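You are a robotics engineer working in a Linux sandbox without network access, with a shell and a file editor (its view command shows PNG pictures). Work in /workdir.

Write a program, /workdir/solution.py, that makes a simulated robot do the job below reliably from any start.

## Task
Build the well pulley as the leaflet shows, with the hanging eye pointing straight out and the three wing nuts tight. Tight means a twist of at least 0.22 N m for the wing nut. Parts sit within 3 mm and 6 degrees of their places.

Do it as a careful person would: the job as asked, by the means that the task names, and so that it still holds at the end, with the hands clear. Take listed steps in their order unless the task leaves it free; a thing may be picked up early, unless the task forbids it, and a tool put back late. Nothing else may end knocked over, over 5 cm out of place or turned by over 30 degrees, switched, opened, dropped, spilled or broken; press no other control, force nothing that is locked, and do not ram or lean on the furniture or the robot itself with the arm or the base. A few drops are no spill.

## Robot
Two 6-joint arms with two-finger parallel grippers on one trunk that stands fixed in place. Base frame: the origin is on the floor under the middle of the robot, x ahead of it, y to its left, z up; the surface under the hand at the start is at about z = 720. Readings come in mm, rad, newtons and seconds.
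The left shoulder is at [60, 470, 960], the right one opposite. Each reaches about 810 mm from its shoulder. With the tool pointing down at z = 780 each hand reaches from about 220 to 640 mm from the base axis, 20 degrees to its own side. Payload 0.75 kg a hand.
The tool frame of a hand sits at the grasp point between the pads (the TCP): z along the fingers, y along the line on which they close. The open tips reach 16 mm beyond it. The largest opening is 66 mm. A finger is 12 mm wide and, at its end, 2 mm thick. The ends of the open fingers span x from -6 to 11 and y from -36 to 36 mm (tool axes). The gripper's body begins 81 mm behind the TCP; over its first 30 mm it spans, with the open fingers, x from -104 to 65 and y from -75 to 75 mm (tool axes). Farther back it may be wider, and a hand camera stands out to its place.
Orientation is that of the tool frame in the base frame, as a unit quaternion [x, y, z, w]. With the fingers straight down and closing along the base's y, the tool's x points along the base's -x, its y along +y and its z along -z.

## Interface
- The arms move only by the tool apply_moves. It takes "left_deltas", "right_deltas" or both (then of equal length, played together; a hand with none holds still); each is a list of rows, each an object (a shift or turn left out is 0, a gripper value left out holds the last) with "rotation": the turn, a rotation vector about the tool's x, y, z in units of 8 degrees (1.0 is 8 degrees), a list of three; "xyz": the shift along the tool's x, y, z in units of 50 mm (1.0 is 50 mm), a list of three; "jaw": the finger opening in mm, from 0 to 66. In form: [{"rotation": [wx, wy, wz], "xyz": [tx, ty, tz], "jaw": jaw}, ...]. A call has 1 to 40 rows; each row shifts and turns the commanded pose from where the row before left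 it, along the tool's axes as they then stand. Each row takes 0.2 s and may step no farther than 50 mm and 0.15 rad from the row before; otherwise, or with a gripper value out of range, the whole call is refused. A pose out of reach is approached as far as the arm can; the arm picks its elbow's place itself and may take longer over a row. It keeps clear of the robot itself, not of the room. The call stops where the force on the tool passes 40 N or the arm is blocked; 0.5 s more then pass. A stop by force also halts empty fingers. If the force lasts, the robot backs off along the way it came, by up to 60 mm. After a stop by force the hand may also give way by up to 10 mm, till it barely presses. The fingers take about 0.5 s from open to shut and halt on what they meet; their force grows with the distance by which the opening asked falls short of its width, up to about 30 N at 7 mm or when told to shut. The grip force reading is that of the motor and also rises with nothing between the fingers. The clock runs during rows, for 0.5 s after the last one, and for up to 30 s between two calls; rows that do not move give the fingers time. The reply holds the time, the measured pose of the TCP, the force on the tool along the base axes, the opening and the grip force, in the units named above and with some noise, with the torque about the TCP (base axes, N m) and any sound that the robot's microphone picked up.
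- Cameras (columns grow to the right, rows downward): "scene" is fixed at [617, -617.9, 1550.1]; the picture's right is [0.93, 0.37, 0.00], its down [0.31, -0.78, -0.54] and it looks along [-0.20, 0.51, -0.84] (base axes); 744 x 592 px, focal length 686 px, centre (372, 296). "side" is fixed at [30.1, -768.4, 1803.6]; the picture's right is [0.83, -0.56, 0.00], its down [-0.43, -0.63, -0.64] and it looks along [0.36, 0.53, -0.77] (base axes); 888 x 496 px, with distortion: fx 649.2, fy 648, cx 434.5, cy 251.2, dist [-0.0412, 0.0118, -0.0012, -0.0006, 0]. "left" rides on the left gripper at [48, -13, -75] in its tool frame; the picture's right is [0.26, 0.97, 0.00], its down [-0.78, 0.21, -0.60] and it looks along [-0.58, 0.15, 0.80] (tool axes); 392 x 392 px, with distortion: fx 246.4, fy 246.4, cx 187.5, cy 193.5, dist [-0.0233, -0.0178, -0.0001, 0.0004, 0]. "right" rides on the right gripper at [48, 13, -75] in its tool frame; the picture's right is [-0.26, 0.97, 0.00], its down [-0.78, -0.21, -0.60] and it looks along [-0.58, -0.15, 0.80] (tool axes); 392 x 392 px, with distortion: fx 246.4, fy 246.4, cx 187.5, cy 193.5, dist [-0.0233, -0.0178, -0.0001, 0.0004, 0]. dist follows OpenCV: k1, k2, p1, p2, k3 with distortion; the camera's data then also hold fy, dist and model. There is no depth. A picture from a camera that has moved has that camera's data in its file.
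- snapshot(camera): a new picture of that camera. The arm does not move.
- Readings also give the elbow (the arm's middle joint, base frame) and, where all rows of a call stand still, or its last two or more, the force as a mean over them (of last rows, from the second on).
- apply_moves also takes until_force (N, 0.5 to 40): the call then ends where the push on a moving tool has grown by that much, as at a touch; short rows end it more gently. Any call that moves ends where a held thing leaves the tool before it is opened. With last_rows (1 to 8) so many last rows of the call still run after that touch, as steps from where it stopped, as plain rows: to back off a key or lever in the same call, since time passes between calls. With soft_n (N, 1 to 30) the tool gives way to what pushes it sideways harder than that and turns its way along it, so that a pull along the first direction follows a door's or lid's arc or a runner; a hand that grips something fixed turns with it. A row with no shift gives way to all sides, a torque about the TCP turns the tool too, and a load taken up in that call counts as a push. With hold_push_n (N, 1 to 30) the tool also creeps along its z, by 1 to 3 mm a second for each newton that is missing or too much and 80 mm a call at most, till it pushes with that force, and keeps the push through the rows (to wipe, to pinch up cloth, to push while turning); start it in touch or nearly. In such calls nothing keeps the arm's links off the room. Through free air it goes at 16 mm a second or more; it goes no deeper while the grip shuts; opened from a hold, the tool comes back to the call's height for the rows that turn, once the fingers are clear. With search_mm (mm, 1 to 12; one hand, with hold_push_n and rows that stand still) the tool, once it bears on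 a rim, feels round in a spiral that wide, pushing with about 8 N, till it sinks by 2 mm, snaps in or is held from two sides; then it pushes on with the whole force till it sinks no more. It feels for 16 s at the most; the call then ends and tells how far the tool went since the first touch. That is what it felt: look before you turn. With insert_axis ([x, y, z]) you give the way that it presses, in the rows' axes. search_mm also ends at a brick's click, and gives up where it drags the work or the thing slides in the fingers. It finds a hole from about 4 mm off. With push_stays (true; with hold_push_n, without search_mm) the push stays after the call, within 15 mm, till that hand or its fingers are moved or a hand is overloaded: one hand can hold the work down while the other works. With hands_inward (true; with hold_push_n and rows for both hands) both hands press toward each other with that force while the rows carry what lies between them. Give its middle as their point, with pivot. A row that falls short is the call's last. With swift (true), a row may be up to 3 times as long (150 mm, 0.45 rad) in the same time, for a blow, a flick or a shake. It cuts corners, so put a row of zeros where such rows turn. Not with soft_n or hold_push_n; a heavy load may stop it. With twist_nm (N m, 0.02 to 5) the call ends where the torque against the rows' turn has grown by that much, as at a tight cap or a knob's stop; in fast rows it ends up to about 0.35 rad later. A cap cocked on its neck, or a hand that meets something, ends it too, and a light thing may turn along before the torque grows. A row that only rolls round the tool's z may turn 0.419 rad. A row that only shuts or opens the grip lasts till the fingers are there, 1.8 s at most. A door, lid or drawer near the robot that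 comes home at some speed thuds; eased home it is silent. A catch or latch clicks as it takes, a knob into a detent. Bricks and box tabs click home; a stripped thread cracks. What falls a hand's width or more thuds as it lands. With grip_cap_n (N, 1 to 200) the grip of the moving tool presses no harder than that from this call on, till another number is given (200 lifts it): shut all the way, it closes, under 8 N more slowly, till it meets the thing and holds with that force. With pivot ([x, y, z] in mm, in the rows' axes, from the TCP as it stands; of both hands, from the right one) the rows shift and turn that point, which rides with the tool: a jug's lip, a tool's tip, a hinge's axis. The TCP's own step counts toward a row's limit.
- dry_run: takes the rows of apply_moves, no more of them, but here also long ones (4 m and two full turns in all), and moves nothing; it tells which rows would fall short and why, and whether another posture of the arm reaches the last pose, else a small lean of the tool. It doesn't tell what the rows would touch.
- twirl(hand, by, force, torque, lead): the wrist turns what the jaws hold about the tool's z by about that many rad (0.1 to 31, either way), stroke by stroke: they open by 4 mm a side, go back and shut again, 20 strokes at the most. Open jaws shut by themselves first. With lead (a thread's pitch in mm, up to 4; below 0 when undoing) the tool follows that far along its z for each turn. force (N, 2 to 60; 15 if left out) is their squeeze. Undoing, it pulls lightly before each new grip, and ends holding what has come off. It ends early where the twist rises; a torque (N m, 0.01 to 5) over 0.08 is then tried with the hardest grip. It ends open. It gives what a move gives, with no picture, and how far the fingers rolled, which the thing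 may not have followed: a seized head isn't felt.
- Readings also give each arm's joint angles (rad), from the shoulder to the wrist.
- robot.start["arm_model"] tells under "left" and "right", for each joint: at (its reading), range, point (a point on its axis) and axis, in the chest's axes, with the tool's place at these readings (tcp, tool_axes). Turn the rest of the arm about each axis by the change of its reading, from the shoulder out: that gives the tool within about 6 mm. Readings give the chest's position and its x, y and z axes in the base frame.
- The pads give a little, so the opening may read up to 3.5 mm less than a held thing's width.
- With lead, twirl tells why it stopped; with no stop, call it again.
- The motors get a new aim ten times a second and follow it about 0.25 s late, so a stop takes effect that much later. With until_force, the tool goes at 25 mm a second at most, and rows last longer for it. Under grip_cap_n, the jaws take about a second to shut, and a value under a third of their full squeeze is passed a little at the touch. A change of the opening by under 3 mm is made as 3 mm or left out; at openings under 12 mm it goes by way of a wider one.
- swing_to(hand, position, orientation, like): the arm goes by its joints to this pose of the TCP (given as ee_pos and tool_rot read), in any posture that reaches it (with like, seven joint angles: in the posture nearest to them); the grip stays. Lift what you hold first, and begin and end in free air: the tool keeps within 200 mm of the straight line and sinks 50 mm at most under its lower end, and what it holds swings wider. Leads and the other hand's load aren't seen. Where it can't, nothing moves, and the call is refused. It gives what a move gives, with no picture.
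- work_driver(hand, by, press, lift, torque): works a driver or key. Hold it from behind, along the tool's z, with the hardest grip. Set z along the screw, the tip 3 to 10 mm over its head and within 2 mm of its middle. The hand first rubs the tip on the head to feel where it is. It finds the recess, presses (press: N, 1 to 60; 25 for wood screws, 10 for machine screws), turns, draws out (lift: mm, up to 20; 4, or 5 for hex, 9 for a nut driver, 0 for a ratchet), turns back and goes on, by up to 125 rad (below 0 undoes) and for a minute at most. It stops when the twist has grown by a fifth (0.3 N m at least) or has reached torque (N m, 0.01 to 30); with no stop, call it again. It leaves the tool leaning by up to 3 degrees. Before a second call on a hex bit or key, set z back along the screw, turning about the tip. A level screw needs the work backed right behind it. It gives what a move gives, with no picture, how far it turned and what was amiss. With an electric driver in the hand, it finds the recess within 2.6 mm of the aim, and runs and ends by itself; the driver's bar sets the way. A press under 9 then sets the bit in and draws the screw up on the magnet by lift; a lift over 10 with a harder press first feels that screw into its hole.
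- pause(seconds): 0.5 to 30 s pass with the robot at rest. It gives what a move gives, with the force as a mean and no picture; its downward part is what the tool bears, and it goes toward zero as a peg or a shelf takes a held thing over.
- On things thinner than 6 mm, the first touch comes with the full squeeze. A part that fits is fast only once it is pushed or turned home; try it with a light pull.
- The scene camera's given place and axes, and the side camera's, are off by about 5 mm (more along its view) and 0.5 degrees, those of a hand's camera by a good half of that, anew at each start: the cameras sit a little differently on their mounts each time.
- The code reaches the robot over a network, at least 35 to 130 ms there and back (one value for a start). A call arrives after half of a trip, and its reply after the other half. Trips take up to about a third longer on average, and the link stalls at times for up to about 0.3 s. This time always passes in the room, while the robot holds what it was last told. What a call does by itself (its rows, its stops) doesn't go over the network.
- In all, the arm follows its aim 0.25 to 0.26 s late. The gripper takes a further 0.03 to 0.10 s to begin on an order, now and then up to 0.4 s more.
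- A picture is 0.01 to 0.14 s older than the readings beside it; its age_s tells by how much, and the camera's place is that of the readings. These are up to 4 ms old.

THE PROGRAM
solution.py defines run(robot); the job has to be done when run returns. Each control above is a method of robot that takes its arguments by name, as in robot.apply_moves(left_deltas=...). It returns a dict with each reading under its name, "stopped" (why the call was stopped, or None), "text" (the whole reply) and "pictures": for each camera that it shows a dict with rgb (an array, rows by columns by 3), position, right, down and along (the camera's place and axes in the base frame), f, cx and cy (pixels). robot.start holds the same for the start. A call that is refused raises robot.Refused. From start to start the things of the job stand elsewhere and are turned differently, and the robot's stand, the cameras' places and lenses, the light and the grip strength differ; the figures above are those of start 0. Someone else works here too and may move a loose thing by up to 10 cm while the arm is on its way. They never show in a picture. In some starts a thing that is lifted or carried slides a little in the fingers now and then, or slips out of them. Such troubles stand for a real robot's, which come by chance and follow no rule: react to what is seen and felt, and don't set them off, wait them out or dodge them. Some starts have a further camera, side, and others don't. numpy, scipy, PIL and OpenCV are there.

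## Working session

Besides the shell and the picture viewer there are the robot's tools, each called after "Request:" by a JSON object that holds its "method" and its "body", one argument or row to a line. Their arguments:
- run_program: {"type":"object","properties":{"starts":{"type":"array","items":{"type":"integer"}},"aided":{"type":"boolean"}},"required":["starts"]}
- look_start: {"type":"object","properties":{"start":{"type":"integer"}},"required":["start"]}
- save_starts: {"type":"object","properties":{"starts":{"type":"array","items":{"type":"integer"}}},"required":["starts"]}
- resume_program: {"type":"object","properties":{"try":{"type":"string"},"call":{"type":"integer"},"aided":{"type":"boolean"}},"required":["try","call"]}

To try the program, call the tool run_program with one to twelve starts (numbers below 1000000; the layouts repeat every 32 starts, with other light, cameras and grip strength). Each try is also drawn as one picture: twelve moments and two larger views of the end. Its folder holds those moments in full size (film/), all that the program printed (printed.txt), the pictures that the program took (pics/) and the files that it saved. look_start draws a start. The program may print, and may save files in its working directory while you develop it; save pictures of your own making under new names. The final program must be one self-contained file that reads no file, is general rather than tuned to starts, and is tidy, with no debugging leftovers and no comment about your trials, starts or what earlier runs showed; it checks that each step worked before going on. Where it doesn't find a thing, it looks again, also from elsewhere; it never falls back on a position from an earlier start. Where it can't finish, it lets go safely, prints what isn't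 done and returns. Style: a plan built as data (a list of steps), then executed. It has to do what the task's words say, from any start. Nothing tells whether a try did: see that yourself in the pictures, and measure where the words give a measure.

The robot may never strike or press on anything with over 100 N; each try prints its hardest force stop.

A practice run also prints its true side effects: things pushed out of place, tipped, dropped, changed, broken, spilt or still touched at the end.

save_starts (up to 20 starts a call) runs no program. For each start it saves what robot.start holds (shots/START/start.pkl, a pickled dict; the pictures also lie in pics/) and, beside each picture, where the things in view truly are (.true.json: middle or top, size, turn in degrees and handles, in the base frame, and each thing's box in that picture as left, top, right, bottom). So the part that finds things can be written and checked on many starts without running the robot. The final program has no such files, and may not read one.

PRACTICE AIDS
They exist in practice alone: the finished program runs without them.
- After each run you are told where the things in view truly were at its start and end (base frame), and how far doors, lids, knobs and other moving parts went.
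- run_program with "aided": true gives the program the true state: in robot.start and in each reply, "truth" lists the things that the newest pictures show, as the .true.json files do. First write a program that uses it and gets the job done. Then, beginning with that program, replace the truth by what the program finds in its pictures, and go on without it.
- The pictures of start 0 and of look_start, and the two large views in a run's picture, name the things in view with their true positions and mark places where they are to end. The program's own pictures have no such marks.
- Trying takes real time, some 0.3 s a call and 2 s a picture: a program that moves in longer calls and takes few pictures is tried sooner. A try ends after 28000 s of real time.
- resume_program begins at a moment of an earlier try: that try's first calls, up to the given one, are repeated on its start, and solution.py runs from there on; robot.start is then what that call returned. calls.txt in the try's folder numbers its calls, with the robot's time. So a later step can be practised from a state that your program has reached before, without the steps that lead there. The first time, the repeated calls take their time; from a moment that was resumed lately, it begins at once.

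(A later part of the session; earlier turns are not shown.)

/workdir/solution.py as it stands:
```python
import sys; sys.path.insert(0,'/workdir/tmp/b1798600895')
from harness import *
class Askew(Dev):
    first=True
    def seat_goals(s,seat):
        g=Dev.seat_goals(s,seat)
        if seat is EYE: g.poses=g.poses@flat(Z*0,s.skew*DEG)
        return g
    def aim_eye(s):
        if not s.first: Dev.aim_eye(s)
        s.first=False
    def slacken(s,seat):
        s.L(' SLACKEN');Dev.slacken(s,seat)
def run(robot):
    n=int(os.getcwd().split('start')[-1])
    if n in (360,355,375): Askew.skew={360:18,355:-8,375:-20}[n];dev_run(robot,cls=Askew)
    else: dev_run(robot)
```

```bash
cd /workdir/runs; awk '/Done: run a wing nut down over the sleeve/{f=1} f' 034_start360/log.txt | cut -c1-170 | head -120
```

```text
[1018|216] Done: run a wing nut down over the sleeve. t1592 cpu100 wall2145
[1023|218]  measure False [-0.7  0.3  4.5] y23 t0.6 s0.78 TRUE[ 452 -123  747] y-81 t0
[1023|218]  SLACKEN
[1027|220]  measure False [-0.3  0.5 43.6] y-19 t0.1 s0.61 TRUE[448 -95 778] y-122 t0
[1048|224]   nut [-0.6  0.4 44. ] y32 t0.2 s0.61 TRUE[448 -95 778] y-72 t0 q5 -1.95 T-0.10 w23.2  base y-103
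[1048|224]  SLACKEN
[1052|226]  measure False [ 0.1 -0.  44.1] y47 t0.1 s0.75 TRUE[465 -23 778] y-56 t0
[1072|230]   nut [ 0.2  0.1 44.6] y-134 t0.1 s0.71 TRUE[457 -28 778] y-52 t0 q5 -1.95 T0.00 w23.0  base y-99
[1072|230]  SLACKEN
[1077|232]  measure False [-0.1  0.1 43.8] y50 t0.1 s0.53 TRUE[468  45 778] y136 t0
[1096|236]   nut [ 0.1  0.  44.1] y124 t0.3 s0.45 TRUE[468  45 778] y-168 t0 q5 -1.95 T-0.05 w23.2  base y-99
[1102|238]  measure False [-0.8 -0.   4.5] y23 t0.5 s0.83 TRUE[ 451 -129  747] y-77 t0
[1127|243]  measure False [-0.4 -0.3  4.1] y24 t0.2 s0.76 TRUE[ 446 -128  747] y-80 t0
[1151|248]  measure False [-0.4 -0.4  4.1] y24 t0.0 s0.81 TRUE[ 442 -128  747] y-82 t0
[1180|253]  measure False [-1. -0.  4.] y22 t0.1 s0.82 TRUE[ 437 -128  747] y-84 t0
[1206|258]  measure False [-1.1  0.1  4.4] y23 t0.2 s0.85 TRUE[ 431 -127  747] y-86 t0
[1234|263]  measure False [-0.6  0.1  4.1] y23 t0.1 s0.83 TRUE[ 426 -126  747] y-89 t0
[1259|268]  measure False [-0.6  0.5  4.1] y23 t0.2 s0.82 TRUE[ 420 -125  747] y-92 t0
[1286|273]  measure False [-0.8 -0.1  4.1] y24 t0.1 s0.84 TRUE[ 416 -124  747] y-94 t0
[1312|278]  measure False [-0.9 -0.5  4.3] y23 t0.2 s0.84 TRUE[ 410 -122  747] y-97 t0
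[1339|283]  measure False [-0.5 -0.7  4.1] y24 t0.1 s0.79 TRUE[ 405 -121  747] y-100 t0
[1366|288]  measure False [-0.9 -0.   4. ] y23 t0.1 s0.84 TRUE[ 400 -119  747] y-102 t0
[1390|293]  measure False [-0.7  0.4  4.2] y23 t0.3 s0.87 TRUE[ 395 -116  746] y-105 t0
[1412|296] TROUBLE  the eye does not stay straight t2165 cpu127 wall2690
[1412|296]  recover
[1423|300]  measure False [-0.9  0.2  4. ] y23 t0.3 s0.88 TRUE[ 391 -114  746] y-108 t0
[1423|300]  SLACKEN
[1427|302]  measure False [-0.4  0.5 44. ] y31 t0.1 s0.75 TRUE[400 -87 778] y-98 t0
[1447|306]   nut [-0.4  0.8 44.8] y-109 t0.1 s0.41 TRUE[400 -88 779] y112 t0 q5 -1.94 T-0.13 w23.2  base y-130
[1447|306]  SLACKEN
[1451|308]  measure False [ 0.8 -0.2 44.1] y-133 t0.1 s0.75 TRUE[447 -30 778] y-82 t0
[1476|312]   nut [ 0.8 -0.1 44.7] y68 t0.2 s0.32 TRUE[454 -26 778] y23 t0 q5 -1.94 T-0.14 w23.5  base y-128
[1476|312]  SLACKEN
[1482|314]  measure False [ 0.3 -0.2 43.9] y106 t0.1 s0.65 TRUE[499  32 778] y163 t0
[1505|318]   nut [ 0.4 -0.2 44.7] y-27 t0.3 s0.29 TRUE[497  35 778] y161 t0 q5 -1.94 T-0.01 w23.0  base y-126
[1511|320]  measure False [-0.8  0.1  4.3] y23 t0.3 s0.91 TRUE[ 404 -113  747] y-104 t0
[1539|325]  measure False [-0.9 -0.1  4.3] y15 t0.4 s0.92 TRUE[ 400 -111  747] y-112 t0
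[1563|330]  measure False [-0.7 -0.1  4.2] y7 t0.4 s0.96 TRUE[ 397 -109  746] y-120 t0
[1590|335]  measure False [-0.7 -0.1  4.6] y0 t0.4 s0.97 TRUE[ 393 -108  747] y-126 t0
[1594|337]  measure False [-0.4 -0.  44.9] y-118 t0.1 s0.78 TRUE[410 -85 779] y115 t0
[1615|341]   nut [-0.4 -0.  44.5] y121 t0.1 s0.74 TRUE[409 -85 779] y-7 t0 q5 1.93 T0.02 w23.5  base y-127
[1618|341]   roll 23 q5 1.14 T0.03 w23.5 stopped in row 28 (right hand): the torque grew by the amount asked; the commanded pose is now the measured one
[1620|342]   nut [-0.4 -0.  44. ] y-23 t0.1 s0.42 TRUE[408 -84 778] y-142 t0 q5 1.14 T0.03 w23.5 st base y-128
[1625|344]  measure False [ 0.3 -0.2 44.5] y150 t0.1 s0.72 TRUE[454 -26 778] y23 t0
[1643|347]   roll 23 q5 0.09 T0.06 w23.5 stopped in row 25 (right hand): the torque grew by the amount asked; the commanded pose is now the measured one
[1645|348]   nut [ 0.3 -0.1 44. ] y40 t0.2 s0.31 TRUE[454 -26 778] y-79 t0 q5 0.09 T0.06 w23.5 st base y-128
[1652|350]  measure False [-0.  -0.2 44.3] y-80 t0.0 s0.60 TRUE[499  32 778] y158 t0
[1672|353]   roll 23 q5 1.39 T-0.02 w23.0 stopped in row 17 (left hand): the torque grew by the amount asked; the commanded pose is now the measured one
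[1674|354]   nut [-0.1 -0.3 44.2] y-131 t0.4 s0.43 TRUE[500  32 778] y105 t0 q5 1.39 T-0.02 w23.0 s base y-128
[1681|356]  measure False [-0.7 -0.3  4.1] y0 t0.1 s0.92 TRUE[ 389 -105  747] y-129 t0
[1681|356] Done: see that the eye still points straight out. t2634 cpu149 wall3210
[1681|356]  recover
[1686|358]  measure False [-0.3  0.2 43.8] y-14 t0.1 s0.61 TRUE[407 -84 778] y-143 t0
[1686|358]  recover
[1687|358] TROUBLE  the left hand cannot reach [510.  42. 820.] t2654 cpu150 wall3225
[1687|358]  recover
[1691|360]  recover
[1697|362]  measure False [-0.1  0.  43.7] y-13 t0.1 s0.65 TRUE[407 -84 778] y-143 t0
[1697|362]  recover
[1698|362] TROUBLE  the left hand cannot reach [510.  41. 820.] t2693 cpu153 wall3253
[1698|362]  recover
[1702|364]  recover
[1708|366]  measure False [ 0.   0.1 43.6] y-14 t0.1 s0.68 TRUE[407 -84 778] y-143 t0
[1708|366]  recover
[1709|366] TROUBLE  the left hand cannot reach [510.  42. 820.] t2731 cpu155 wall3281
[1709|366]  recover
[1713|368]  recover
[1718|370]  measure False [-0.3 -0.  43.5] y-14 t0.1 s0.67 TRUE[407 -84 778] y-143 t0
[1718|370]  recover
[1719|370] TROUBLE  the left hand cannot reach [510.  41. 820.] t2768 cpu157 wall3307
[1719|370]  recover
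[1723|372]  recover
[1729|374]  measure False [-0.2 -0.1 43.4] y-14 t0.0 s0.63 TRUE[407 -84 778] y-143 t0
[1729|374]  recover
[1730|374] TROUBLE  the left hand cannot reach [510.  41. 820.] t2806 cpu158 wall3337
[1730|374]  recover
[1734|376]  recover
[1740|378]  measure False [-0.1  0.1 43.3] y-14 t0.1 s0.66 TRUE[407 -84 778] y-143 t0
[1740|378]  recover
[1741|378] TROUBLE  the left hand cannot reach [510.  41. 820.] t2844 cpu160 wall3366
[1741|378]  recover
[1745|380]  recover
[1751|382]  measure False [-0.2 -0.  43.4] y-13 t0.1 s0.66 TRUE[407 -84 778] y-143 t0
[1751|382]  recover
[1752|382] TROUBLE  the left hand cannot reach [510.  41. 820.] t2881 cpu162 wall3394
[1752|382]  recover
[1756|384]  recover
[1762|386]  measure False [-0.1 -0.  43.4] y-14 t0.0 s0.66 TRUE[407 -84 778] y-143 t0
[1762|386]  recover
[1763|386] TROUBLE  the left hand cannot reach [510.  41. 820.] t2919 cpu164 wall3422
[1763|386]  recover
[1767|388]  recover
[1773|390]  measure False [-0.1 -0.1 43.5] y-14 t0.1 s0.65 TRUE[407 -84 778] y-143 t0
[1773|390]  recover
[1774|390] TROUBLE  the left hand cannot reach [510.  41. 820.] t2957 cpu166 wall3451
[1774|390]  recover
[1774|390]  recover
[1774|390] Not done: tighten the nut over the eye; tighten the nut over the sleeve; tighten the nut over the wheel; check the pulley. t2957 cpu166 wall3451
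```

```bash
cd /workdir/runs; for s in 378 363; do echo == $s; grep -B8 -A6 "TROUBLE" 034_start$s/log.txt | cut -c1-330; done; echo; for s in 355 375; do echo == $s; awk '/Done: run a wing nut down over the sleeve/{f=1} /Done: see that/{f=0} f' 034_start$s/log.txt | cut -c1-170; done
```

```text
== 378
[1049|223]  recover
[1054|225]  measure False [-0.4 -0.4 43.5] y-22 t0.1 s0.65 TRUE[395 -94 778] y64 t0
[1054|225]  recover
[1075|228]  steady left w43.8 lean 50 [-82.   -0.4  40.4] F [-0.3  0.4 -2.3] studded strap [402 -17 752] y-94 t0 s0.70 TRUE[401 -20 753] y-94 t0
[1126|232]   nut [-0.7 -0.4 43.7] y-155 t0.1 s0.63 TRUE[394 -94 778] y-70 t0  base y-95
[1127|233]  measure True [-0.1 -0.1 43.6] y-155 t0.1 s0.60 TRUE[394 -94 778] y-70 t0
[1127|233]   wrench 75.0 right tilt 0 -3/-0.11/4/14 -2/0.00/-1/14 5/0.17/-4/14 13/0.20/-5/14 20/0.30/-7/14 28/0.26/-7/14 36/0.32/-4/15 41/0.41/-8/15 46/0.35/-9/15 51/0.44/-7/15 56/0.49/-8/15 61/0.55/-7/15 66/0.53/-7/15 71/0.60/-4/15 76/0.66/-7/15 81/0.67/-3/15 86/0.73/-8/15 91/0.78/-7/15 96/0.76/-3/15 101/0.80/-6/15 106/0.85/-6/
[1154|236]   wrench 75.0 right tilt 0 -49/-0.08/-2/14 -48/-0.04/2/14 -41/0.24/-1/14 -33/0.26/2/14 -27/0.63/4/15 -22/0.70/2/16 -17/0.75/3/16 -11/0.68/5/16 -6/0.65/5/15 -1/0.74/4/16 2/1.24/6/17 1/0.85/7/17 studded strap [402 -17 752] y-95 t0 s0.59 TRUE[401 -19 753] y-96 t0
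[1154|236] TROUBLE  the right hand did not get there: stopped in row 2 (right hand): the force on the tool passed its limit at 40 N (the readings are from after the stop); the commanded pose is now the measured one t1772 cpu104 wall3068
[1154|236]  recover
[1163|238]  recover
[1169|240]  measure False [-0.3 -0.1 43.5] y-179 t0.0 s0.65 TRUE[393 -93 778] y-94 t0
[1169|240]  recover
[1190|243]  steady left w43.8 lean 50 [-82.7   0.6  39.8] F [-1.9  1.2  0.4] studded strap [402 -17 752] y-96 t0 s0.69 TRUE[401 -19 753] y-96 t0
[1214|247]   nut [-0.8 -0.4 43.4] y-178 t0.1 s0.79 TRUE[392 -91 778] y-95 t0  base y-97
== 363
[1148|243]  recover
[1155|245]  measure False [ 0.6  0.1 43.5] y50 t0.0 s0.82 TRUE[415   7 778] y129 t0
[1155|245]  recover
[1175|248]  steady right w43.8 lean 47 [81.7  0.8 40.1] F [ 0.3 -0.1 -1.5] studded strap [400 -64 752] y-101 t0 s0.55 TRUE[400 -66 753] y-101 t0
[1219|252]   nut [ 0.7 -0.  43.5] y-95 t0.1 s0.77 TRUE[413   8 778] y-16 t0  base y-101
[1220|253]  measure True [ 0.  -0.2 43.5] y-101 t0.2 s0.62 TRUE[414   8 778] y-16 t0
[1220|253]   wrench -75.0 left tilt 2 165/-0.03/2/14 165/-0.03/-2/14 158/0.08/-5/14 149/0.11/-5/14 141/0.04/-2/14 133/0.10/1/14 125/0.15/2/14 117/0.12/0/14 109/0.16/-0/14 100/0.18/2/14 93/0.16/3/14 85/0.20/-2/14 76/0.21/1/14 68/0.24/0/14 61/0.24/-1/14 53/0.28/1/14 45/0.27/0/14 37/0.34/0/14 32/0.33/8/14 27/0.32/-5/14 22/0.31/-0/1
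[1249|256]   wrench -75.0 left tilt 2 14/0.10/0/14 14/0.03/2/14 7/0.21/-6/14 -1/0.35/-6/15 -6/0.37/-4/15 -11/0.37/3/15 -16/0.49/2/15 -20/0.66/2/16 -25/0.99/7/17 -26/1.34/10/18 -23/0.56/2/16 studded strap [399 -64 752] y-101 t0 s0.75 TRUE[399 -64 753] y-103 t0
[1249|256] TROUBLE  the left hand did not get there: stopped in row 1 (left hand): the force on the tool passed its limit at 40 N (the readings are from after the stop); the commanded pose is now the measured one t1961 cpu117 wall3899
[1249|256]  recover
[1259|258]  recover
[1263|260]  measure False [ 0.7  0.1 43.3] y-112 t0.1 s0.74 TRUE[416   8 778] y-35 t0
[1263|260]  recover
[1285|263]  steady right w43.8 lean 47 [82.  -0.5 40.9] F [ 1.5  1.3 -0.5] studded strap [399 -63 752] y-103 t0 s0.56 TRUE[399 -64 753] y-104 t0
[1324|267]   nut [ 0.9  0.1 43.4] y-114 t0.1 s0.68 TRUE[419   9 778] y-37 t0  base y-104

== 355
[986|210] Done: run a wing nut down over the sleeve. t1526 cpu87 wall2228
[992|212]  measure False [-0.4  0.1  4. ] y-9 t0.2 s0.61 TRUE[ 411 -136  747] y-105 t0
[992|212]  SLACKEN
[996|214]  measure False [-0.7 -0.2 43.5] y105 t0.1 s0.77 TRUE[ 418 -109  778] y8 t0
[1018|218]   nut [-0.8 -0.2 43.9] y-157 t0.3 s0.45 TRUE[ 418 -109  778] y103 t0 q5 -1.94 T-0.12 w23.2  base y-96
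[1018|218]  SLACKEN
[1022|220]  measure False [-0.1 -0.1 43.6] y-60 t0.0 s0.85 TRUE[426 -36 778] y-157 t0
[1045|224]   nut [-0.2 -0.3 43.9] y25 t0.2 s0.55 TRUE[426 -36 778] y-72 t0 q5 -1.95 T-0.09 w23.6  base y-96
[1045|224]  SLACKEN
[1050|226]  measure False [ 0.3 -0.4 43.2] y51 t0.1 s0.78 TRUE[434  38 778] y134 t0
[1072|230]   nut [ 0.7 -0.2 43.3] y107 t0.1 s0.84 TRUE[434  38 778] y-169 t0 q5 -1.95 T-0.05 w23.2  base y-96
[1078|232]  measure False [-0.1 -0.1  3.9] y-9 t0.1 s0.49 TRUE[ 411 -136  747] y-105 t0
[1104|237]  measure False [-0.9  0.6  4. ] y-1 t0.1 s0.65 TRUE[ 416 -137  747] y-96 t0
[1108|239]  measure False [-0.5 -0.1 43.9] y-160 t0.1 s0.77 TRUE[ 418 -109  778] y104 t0
[1129|242]   roll 23 q5 1.55 T0.03 w23.0 stopped in row 25 (right hand): the torque grew by the amount asked; the commanded pose is now the measured one
[1131|243]   nut [-0.6 -0.  43.5] y89 t0.1 s0.38 TRUE[ 418 -109  778] y3 t0 q5 1.55 T0.03 w23.0 st base y-96
[1136|245]  measure False [ 0.3  0.1 43.6] y25 t0.0 s0.78 TRUE[426 -36 778] y-72 t0
[1153|248]   roll 23 q5 1.14 T0.03 w23.0 stopped in row 22 (right hand): the torque grew by the amount asked; the commanded pose is now the measured one
[1155|249]   nut [ 0.3  0.1 43.4] y-56 t0.1 s0.51 TRUE[426 -35 778] y-150 t0 q5 1.14 T0.03 w23.0 st base y-96
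[1161|251]  measure False [ 0.5  0.2 43.5] y108 t0.1 s0.70 TRUE[435  38 778] y-169 t0
[1176|254]   roll 23 q5 0.75 T-0.01 w23.0 stopped in row 17 (left hand): the torque grew by the amount asked; the commanded pose is now the measured one
[1178|255]   nut [ 0.8  0.  43.1] y50 t0.1 s0.56 TRUE[435  38 778] y141 t0 q5 0.75 T-0.01 w23.0 s base y-97
[1185|257]  measure False [-0.2  0.4  4.1] y1 t0.1 s0.52 TRUE[ 415 -136  747] y-96 t0
== 375
[1212|239] Done: run a wing nut down over the sleeve. t1909 cpu108 wall2724
[1218|241]  measure False [-1.1  0.5  4.1] y-20 t0.3 s0.67 TRUE[ 490 -136  747] y-118 t0
[1218|241]  SLACKEN
[1222|243]  measure False [-0.2 -0.1 43.4] y-47 t0.2 s0.69 TRUE[ 503 -111  778] y-145 t0
[1244|247]   nut [-0.4 -0.  43.7] y22 t0.1 s0.54 TRUE[ 504 -111  778] y-76 t0 q5 -1.94 T-0.06 w23.4  base y-99
[1244|247]  SLACKEN
[1248|249]  measure False [ 0.   0.  43.2] y85 t0.1 s0.73 TRUE[515 -38 778] y166 t0
[1267|253]   nut [ 0.   0.2 43.6] y-156 t0.2 s0.63 TRUE[515 -38 779] y-74 t0 q5 -1.94 T-0.05 w23.4  base y-98
[1267|253]  SLACKEN
[1273|255]  measure False [ 0.7 -0.1 43.1] y-39 t0.1 s0.84 TRUE[526  35 778] y43 t0
[1292|259]   nut [ 0.9 -0.  43.9] y125 t0.2 s0.59 TRUE[526  35 778] y43 t0 q5 -1.94 T-0.03 w22.9  base y-99
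[1298|261]  measure False [-0.8 -0.1  4.1] y-19 t0.0 s0.50 TRUE[ 491 -136  747] y-118 t0
[1325|266]  measure False [-0.   0.2  3.9] y-18 t0.3 s0.46 TRUE[ 498 -137  747] y-113 t0
[1352|271]  measure False [-1.   0.3  4.2] y-11 t0.4 s0.57 TRUE[ 503 -139  747] y-107 t0
[1377|276]  measure False [-0.8 -0.4  3.8] y-7 t0.3 s0.51 TRUE[ 508 -139  747] y-103 t0
[1404|281]  measure False [-0.7  0.5  3.8] y-1 t0.3 s0.52 TRUE[ 512 -139  747] y-95 t0
[1408|283]  measure False [-0.3  0.  44. ] y22 t0.2 s0.75 TRUE[ 514 -112  778] y-71 t0
[1425|286]   roll 23 q5 0.89 T-0.01 w22.9 stopped in row 20 (right hand): the torque grew by the amount asked; the commanded pose is now the measured one
[1427|287]   nut [-0.5  0.  43.7] y-56 t0.2 s0.45 TRUE[ 514 -111  778] y-139 t0 q5 0.89 T-0.01 w22.9 s base y-93
[1432|289]  measure False [-0.   0.1 44.1] y-155 t0.1 s0.71 TRUE[519 -38 779] y-70 t0
[1450|292]   roll 23 q5 1.92 T0.06 w23.9 stopped in row 28 (right hand): the torque grew by the amount asked; the commanded pose is now the measured one
[1452|293]   nut [-0.1  0.2 43.7] y71 t0.3 s0.52 TRUE[520 -37 778] y168 t0 q5 1.92 T0.06 w23.9 st base y-94
[1459|295]  measure False [ 0.6 -0.1 43.8] y141 t0.1 s0.80 TRUE[525  37 778] y47 t0
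[1480|298]   roll 23 q5 -0.65 T0.02 w22.9 stopped in row 11 (left hand): the torque grew by the amount asked; the commanded pose is now the measured one
[1482|299]   nut [ 0.7 -0.1 43.7] y140 t0.2 s0.70 TRUE[527  36 778] y45 t0 q5 -0.65 T0.02 w22.9 s base y-95
[1489|301]  measure False [-0.9  0.3  3.9] y-2 t0.2 s0.53 TRUE[ 510 -139  747] y-96 t0
```

```bash
cd /workdir; ls; wc -l src/*.py; cat dev/build.py; cat dev/mk.sh
```

```text
dev
exp
pics
runs
shots
solution.py
src
start0
tmp
truth_all.txt
   303 src/p1_geometry.py
   127 src/p2_arm.py
   472 src/p3_vision.py
   206 src/p4_motion.py
   335 src/p5_planning.py
   278 src/p6_finding.py
   316 src/p7_scout.py
   246 src/p8_handling.py
   361 src/p9a_building.py
   182 src/p9b_screwing.py
    68 src/p9c_plan.py
  2894 total
import glob,sys
def source(upto='p9'):
    return ''.join(open(f).read() for f in sorted(glob.glob('/workdir/src/p*.py')) if f.split('/')[-1][:2]<=upto)
if __name__=='__main__':
    s=source(sys.argv[1] if len(sys.argv)>1 else 'p9')
    for f in sys.argv[2:]: s+='\n\n'+open(f).read()
    open('/workdir/solution.py','w').write(s)
#!/bin/bash
# mk.sh experiment.py : builds a throw-away solution.py that imports the core from a build folder
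cd /workdir
B=tmp/b$(date +%s); mkdir -p $B
cat src/p*.py > $B/core.py; cp dev/harness.py $B/
cp $B/core.py tmp/core.py
( echo "import sys; sys.path.insert(0,'/workdir/$B')"; echo "from harness import *"; cat $1 ) > solution.py
python3 -c "import ast;ast.parse(open('solution.py').read())" && python3 solution.py
```

```bash
cd /workdir; cat src/p9b_screwing.py
```

```text
# ----------------------------------------------------------------------------------------------------- screwing

THREAD = 1.25 / (2 * np.pi)     # mm for each rad
STROKE_END, LAG = 1.95, 0.78    # the wrist's roll at the end of a stroke, and how far the wings then trail the fingers
SPANNER, CLEAR = 23, 54         # openings at which the fingers drive the wings, and pass round them
# Twists in N m as they are read, friction included. The middle nut comes last and takes some of the load off the
# end nuts, so these are done up much harder than the 0.22 N m asked for.
MIDDLE_TWIST, END_TWIST = 0.39, 1.15


class Builder(Stacker):
    """Runs the wing nuts down and tightens them."""

    def roll(self, hand, to, jaw, pace=0.4, **options):
        """Sets the fingers and rolls the wrist alone. False if the roll is stopped."""
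        rows, aim = [{"jaw": float(jaw)}], hand.aim
        for angle in np.linspace(aim[5], to, int(abs(to - aim[5]) / pace) + 2)[1:]:
            rows += hand.rows_for([np.r_[aim[:5], angle]])
        hand.way[5] = np.sign(to - aim[5])
        try:
            self.send(hand, rows[:40], **options)
        except Trouble:
            return False
        return True

    def watch_nut(self, hand, seat, moved=1.0):
        nut = self.seated[seat]
        self.tracker.doubt(nut, (0.05, 0.05, 0.1, 0.001, 0.001, 0.15))
        if self.refit([self.view(hand)], self.base, np.outer(vec(0.5, 2, 6) * moved, SHOVE), 0.55) < 0.33:
            raise Trouble("the pulley is not where it was seen")

    def run_down(self, seat):
        """Drives a nut round with the fingers beside its wings, half a turn a stroke, till it meets the strap."""
        hand, nut, point, stops = self.nearer_hand(self.stud(seat)), self.seated[seat], Z * 12, 0

        def tool(yaw, roll):
            return upright_tool(hand, self.stud(seat, np.clip(nut.pose.p[2] + 14, 58, 64)), yaw, point, roll)

        self.reach_for(hand, nut, lambda: tool(self.where(nut).yaw, -1.2), CLEAR, 18)
        for _ in range(22):
            # The joints would creep on toward aims that still lead them.
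            if hand.way[:3].any():
                self.relax(hand, 0)
            near = nut.pose.p[2] < seat.height + 1.7
            wings = hand.q[5] - wrap(self.where(nut).yaw - hand.tool.yaw, np.pi)
            free = self.roll(hand, STROKE_END, SPANNER, 0.12 if near else 0.4, twist_nm=0.1)
            stops = 0 if free else stops + 1
            turned = max(hand.q[5] - LAG - wings, 0)
            nut.pose = nut.pose.turned(rot(-Z * turned)).shifted(-Z * THREAD * turned)
            spare = self.base.pose.into(hand.tool.out(Z * 16))[2] - CLEAR / 2 * np.sin(hand.tool.tilt) - seat.height
            if spare < 2:
                self.rise(hand, 3.5 - spare)
                self.relax(hand, 0)
            self.roll(hand, STROKE_END - np.pi - LAG if free else hand.q[5] - LAG, CLEAR)
            self.watch_nut(hand, seat, 1 if free else 6)
            if stops and nut.pose.p[2] < seat.height + 2 * min(stops, 2):
                return self.rise(hand, 25)
            if stops == 3:
                break
            self.settle(hand, tool(hand.tool.yaw if free else self.where(nut).yaw, hand.q[5] if free else -1.2), point, (1.3, 2), 3)
        raise Trouble("the nut does not run down")

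    def slacken(self, seat):
        """Drives a nut back with the fingers beside its wings, by one stroke."""
        hand, nut = self.nearer_hand(self.stud(seat)), self.seated[seat]
        self.see(seat)
        self.reach_for(hand, nut, lambda: upright_tool(hand, self.stud(seat, 58), self.where(nut).yaw, Z * 12, 1.2), 32, 18)
        self.relax(hand, 0)
        wings = hand.q[5]
        self.roll(hand, -STROKE_END, SPANNER, 0.12)
        turned = max(wings - LAG - hand.q[5], 0)
        nut.pose = nut.pose.turned(rot(Z * turned)).shifted(Z * THREAD * turned)
        self.roll(hand, hand.q[5] + LAG, 32)
        self.rise(hand, 30)
        self.watch_nut(hand, seat, 6)

    def keep_eye_straight(self):
        """Sees that the eye still points straight out. Where the nuts clamp it askew, they are slackened to turn it."""
        for rounds in range(4):
            if abs(self.see(EYE).pose.yaw) < (3 + 0.5 * rounds) * DEG:
                return
            for seat in NUTS:
                self.slacken(seat)
            self.aim_eye()
            for seat in NUTS:
                self.see(seat)
                self.run_down(seat)
        raise Trouble("the eye turns as the nuts are run down")

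    def hand_for(self, seat):
        """The hand on the side of the pulley where a stud is; the nearer one for the middle."""
        return self.nearer_hand(self.base.pose.out(X * seat.along * 5))

    def steady(self, hand):
        """Grips the drilled strap by the end that is nearer to a hand, which leans well away from the other studs."""
        if self.helper is hand:
            return
        self.recover()
        room, outward = self.room(), np.pi * (self.base.pose.into(hand.shoulder)[0] < 0)

        def tool(lean):
            end, R = self.base.pose @ flat(Z * 41, outward), hand_axes(self.base.pose.yaw + outward, -lean)
            return Pose(end.out(X * 82) - R @ PAD, R)

        lean = min(np.arange(29, 51, 3) * DEG, key=lambda each: hand.strain(tool(each)) + room.crowding(tool(each), [60]) - 8 * each)
        self.reach_for(hand, self.base, lambda: tool(lean), 62, 25)
        self.set_jaw(hand, 0)
        if abs(hand.width - 43.7) > 3.5:
            raise Trouble(f"the fingers shut to {hand.width} mm on the drilled strap")
        self.relax(hand, 0)
        self.tracker.doubt(self.base, 1.5 * SHOVE)
        self.helper = hand

    def on_hub(self, hand, seat, roll):
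        """The pose in which a hand grips the hub of a nut, close behind the wings, with its wrist near a roll."""
        halfway = upright_tool(hand, self.stud(seat, seat.height + 8.3), self.where(self.seated[seat]).yaw - 0.65, PAD, roll)
        return halfway.turned(rot(Z * 0.35), self.stud(seat))

    def stroke(self, hand, seat, start):
        """How far a hand can turn from a pose about a stud, till it is out of reach or close to the other hand."""
        room = self.room()
        for turn in np.arange(0, 3, 0.1):
            tool = start.turned(rot(-Z * turn), self.stud(seat))
            if not hand.reaches(hand.solve(tool)) or room.gap(BODY, tool) < 12:
                break
        return turn - 0.1

    def wrench(self, hand, seat, roll, tight):
        """Grips a nut by its hub and turns against the wings, till it takes a twist or the stroke ends. Returns the twist."""
        nut, twists, turn = self.seated[seat], [0.0], 0.0
        self.reach_for(hand, nut, lambda: self.on_hub(hand, seat, roll), 27, 17)
        self.set_jaw(hand, 0)
        if not 12 < hand.width < 22:
            raise Trouble(f"the fingers shut to {hand.width} mm on the nut's hub")
        self.relax(hand, 0)
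        start, stroke = hand.tool, self.stroke(hand, seat, hand.tool)
        while turn < stroke and np.mean(twists[-2:]) < tight:
            turn = min(turn + np.clip(0.3 * (tight - twists[-1]), 0.025, 0.14 if twists[-1] < 0.3 else 0.09), stroke)
            self.follow(hand, [hand.solve(start.turned(rot(-Z * turn), self.stud(seat)))], rest=2, free=False)
            twists.append(-hand.torque @ hand.tool.axis)
        nut.pose = nut.pose.turned(rot(-Z * max(turn - twists[-1] / 2, 0)))
        self.relax(hand, 0)
        self.set_jaw(hand, 30)
        self.rise(hand, 40)
        self.watch_nut(hand, seat, 2)
        self.measure(seat, hand)
        return np.mean(twists[-2:])

    def tighten(self, seat):
        """Turns a nut till it is tight, while the other hand holds the pulley. Either hand may turn the middle nut."""
        hand, tight = self.hand_for(seat), MIDDLE_TWIST if seat is WHEEL_NUT else END_TWIST
        self.recover()
        self.see(seat)
        for strokes in range(8):
            self.steady(self.other(hand))
            start = max((self.on_hub(hand, seat, roll) for roll in (-1.6, 1.6)), key=lambda each: self.stroke(hand, seat, each))
            if seat is WHEEL_NUT and self.stroke(hand, seat, start) < 0.65 - 0.05 * strokes:
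                hand = self.other(hand)
                continue
            twist = self.wrench(hand, seat, hand.solve(start)[5], tight)
            if twist >= tight:
                print(f"The nut has taken a twist of {twist:.2f} N m.")
                return
        raise Trouble("the nut does not come tight")

    def check_pulley(self):
        """Looks at the whole pulley and measures each part against its seat."""
        self.recover()
        for seat in NUTS:
            self.seated[seat].pose = seat.pose(yaw=self.seated[seat].pose.yaw)
            self.see(seat)
        for seat, thing in self.seated.items():
            turned = max(thing.pose.tilt, abs(thing.pose.yaw) * (seat is EYE))
            if norm(thing.pose.p - seat.pose().p) > 3 or turned > 6 * DEG:
                raise Trouble(f"the {seat.kind} is {norm(thing.pose.p - seat.pose().p):.1f} mm and {turned / DEG:.0f} degrees off")

    def withdraw(self):
        self.recover()
        for hand in self.hands.values():
            self.park(hand)
```

```bash
cd /workdir; cat src/p9c_plan.py
```

```text
# ------------------------------------------------------------------------------------------------------ the plan

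@dataclass(frozen=True)
class Step:
    """One step of the job: its aim, and the builder's methods that reach and check it, with their arguments."""
    aim: str
    methods: tuple
    arguments: tuple = ()

    def do(self, builder):
        for method in self.methods:
            getattr(builder, method)(*self.arguments)


PLAN = [
    Step("find the kit", ("survey",)),
    Step("lay the studded strap on the mat", ("lay_out",)),
    Step("put a washer on the middle stud", ("fit",), (LOW_WASHER,)),
    Step("put the bush on the middle stud", ("fit",), (BUSH,)),
    Step("put the wheel on the bush", ("fit",), (WHEEL,)),
    Step("put the second washer on the middle stud", ("fit",), (HIGH_WASHER,)),
    Step("put the sleeve on one end stud", ("fit",), (SLEEVE,)),
    Step("put the eye on the other end stud", ("fit",), (EYE,)),
    Step("put the drilled strap on the studs", ("fit",), (TOP_STRAP,)),
    Step("bring the drilled strap right down", ("bed_strap",)),
    Step("point the eye straight out", ("aim_eye",)),
    Step("run a wing nut down over the eye", ("fit", "run_down"), (EYE_NUT,)),
    Step("run a wing nut down over the wheel", ("fit", "run_down"), (WHEEL_NUT,)),
    Step("run a wing nut down over the sleeve", ("fit", "run_down"), (SLEEVE_NUT,)),
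    Step("see that the eye still points straight out", ("keep_eye_straight",)),
    Step("tighten the nut over the eye", ("tighten",), (EYE_NUT,)),
    Step("tighten the nut over the sleeve", ("tighten",), (SLEEVE_NUT,)),
    Step("tighten the nut over the wheel", ("tighten",), (WHEEL_NUT,)),
    Step("check the pulley", ("check_pulley",)),
]
TRIES = 9


def succeeds(*actions):
    """Runs some actions; says what went wrong, if anything did."""
    try:
        for action in actions:
            action()
    except Exception as trouble:
        print(f"  {trouble}")
        return False
    return True


def carry_out(step, builder):
    for attempt in range(TRIES):
        if succeeds(*[builder.look_again] * (attempt > 0), lambda: step.do(builder)):
            return True
        if not any(succeeds(builder.recover) for _ in range(3)):
            succeeds(builder.give_up_holds)
    return False


def run(robot):
    builder = Builder(robot)
    left = list(PLAN)
    while left and carry_out(left[0], builder):
        print(f"Done: {left.pop(0).aim}.")
    any(succeeds(builder.withdraw) for _ in range(3))
    if left:
        print("Not done: " + "; ".join(step.aim for step in left) + ".")
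```

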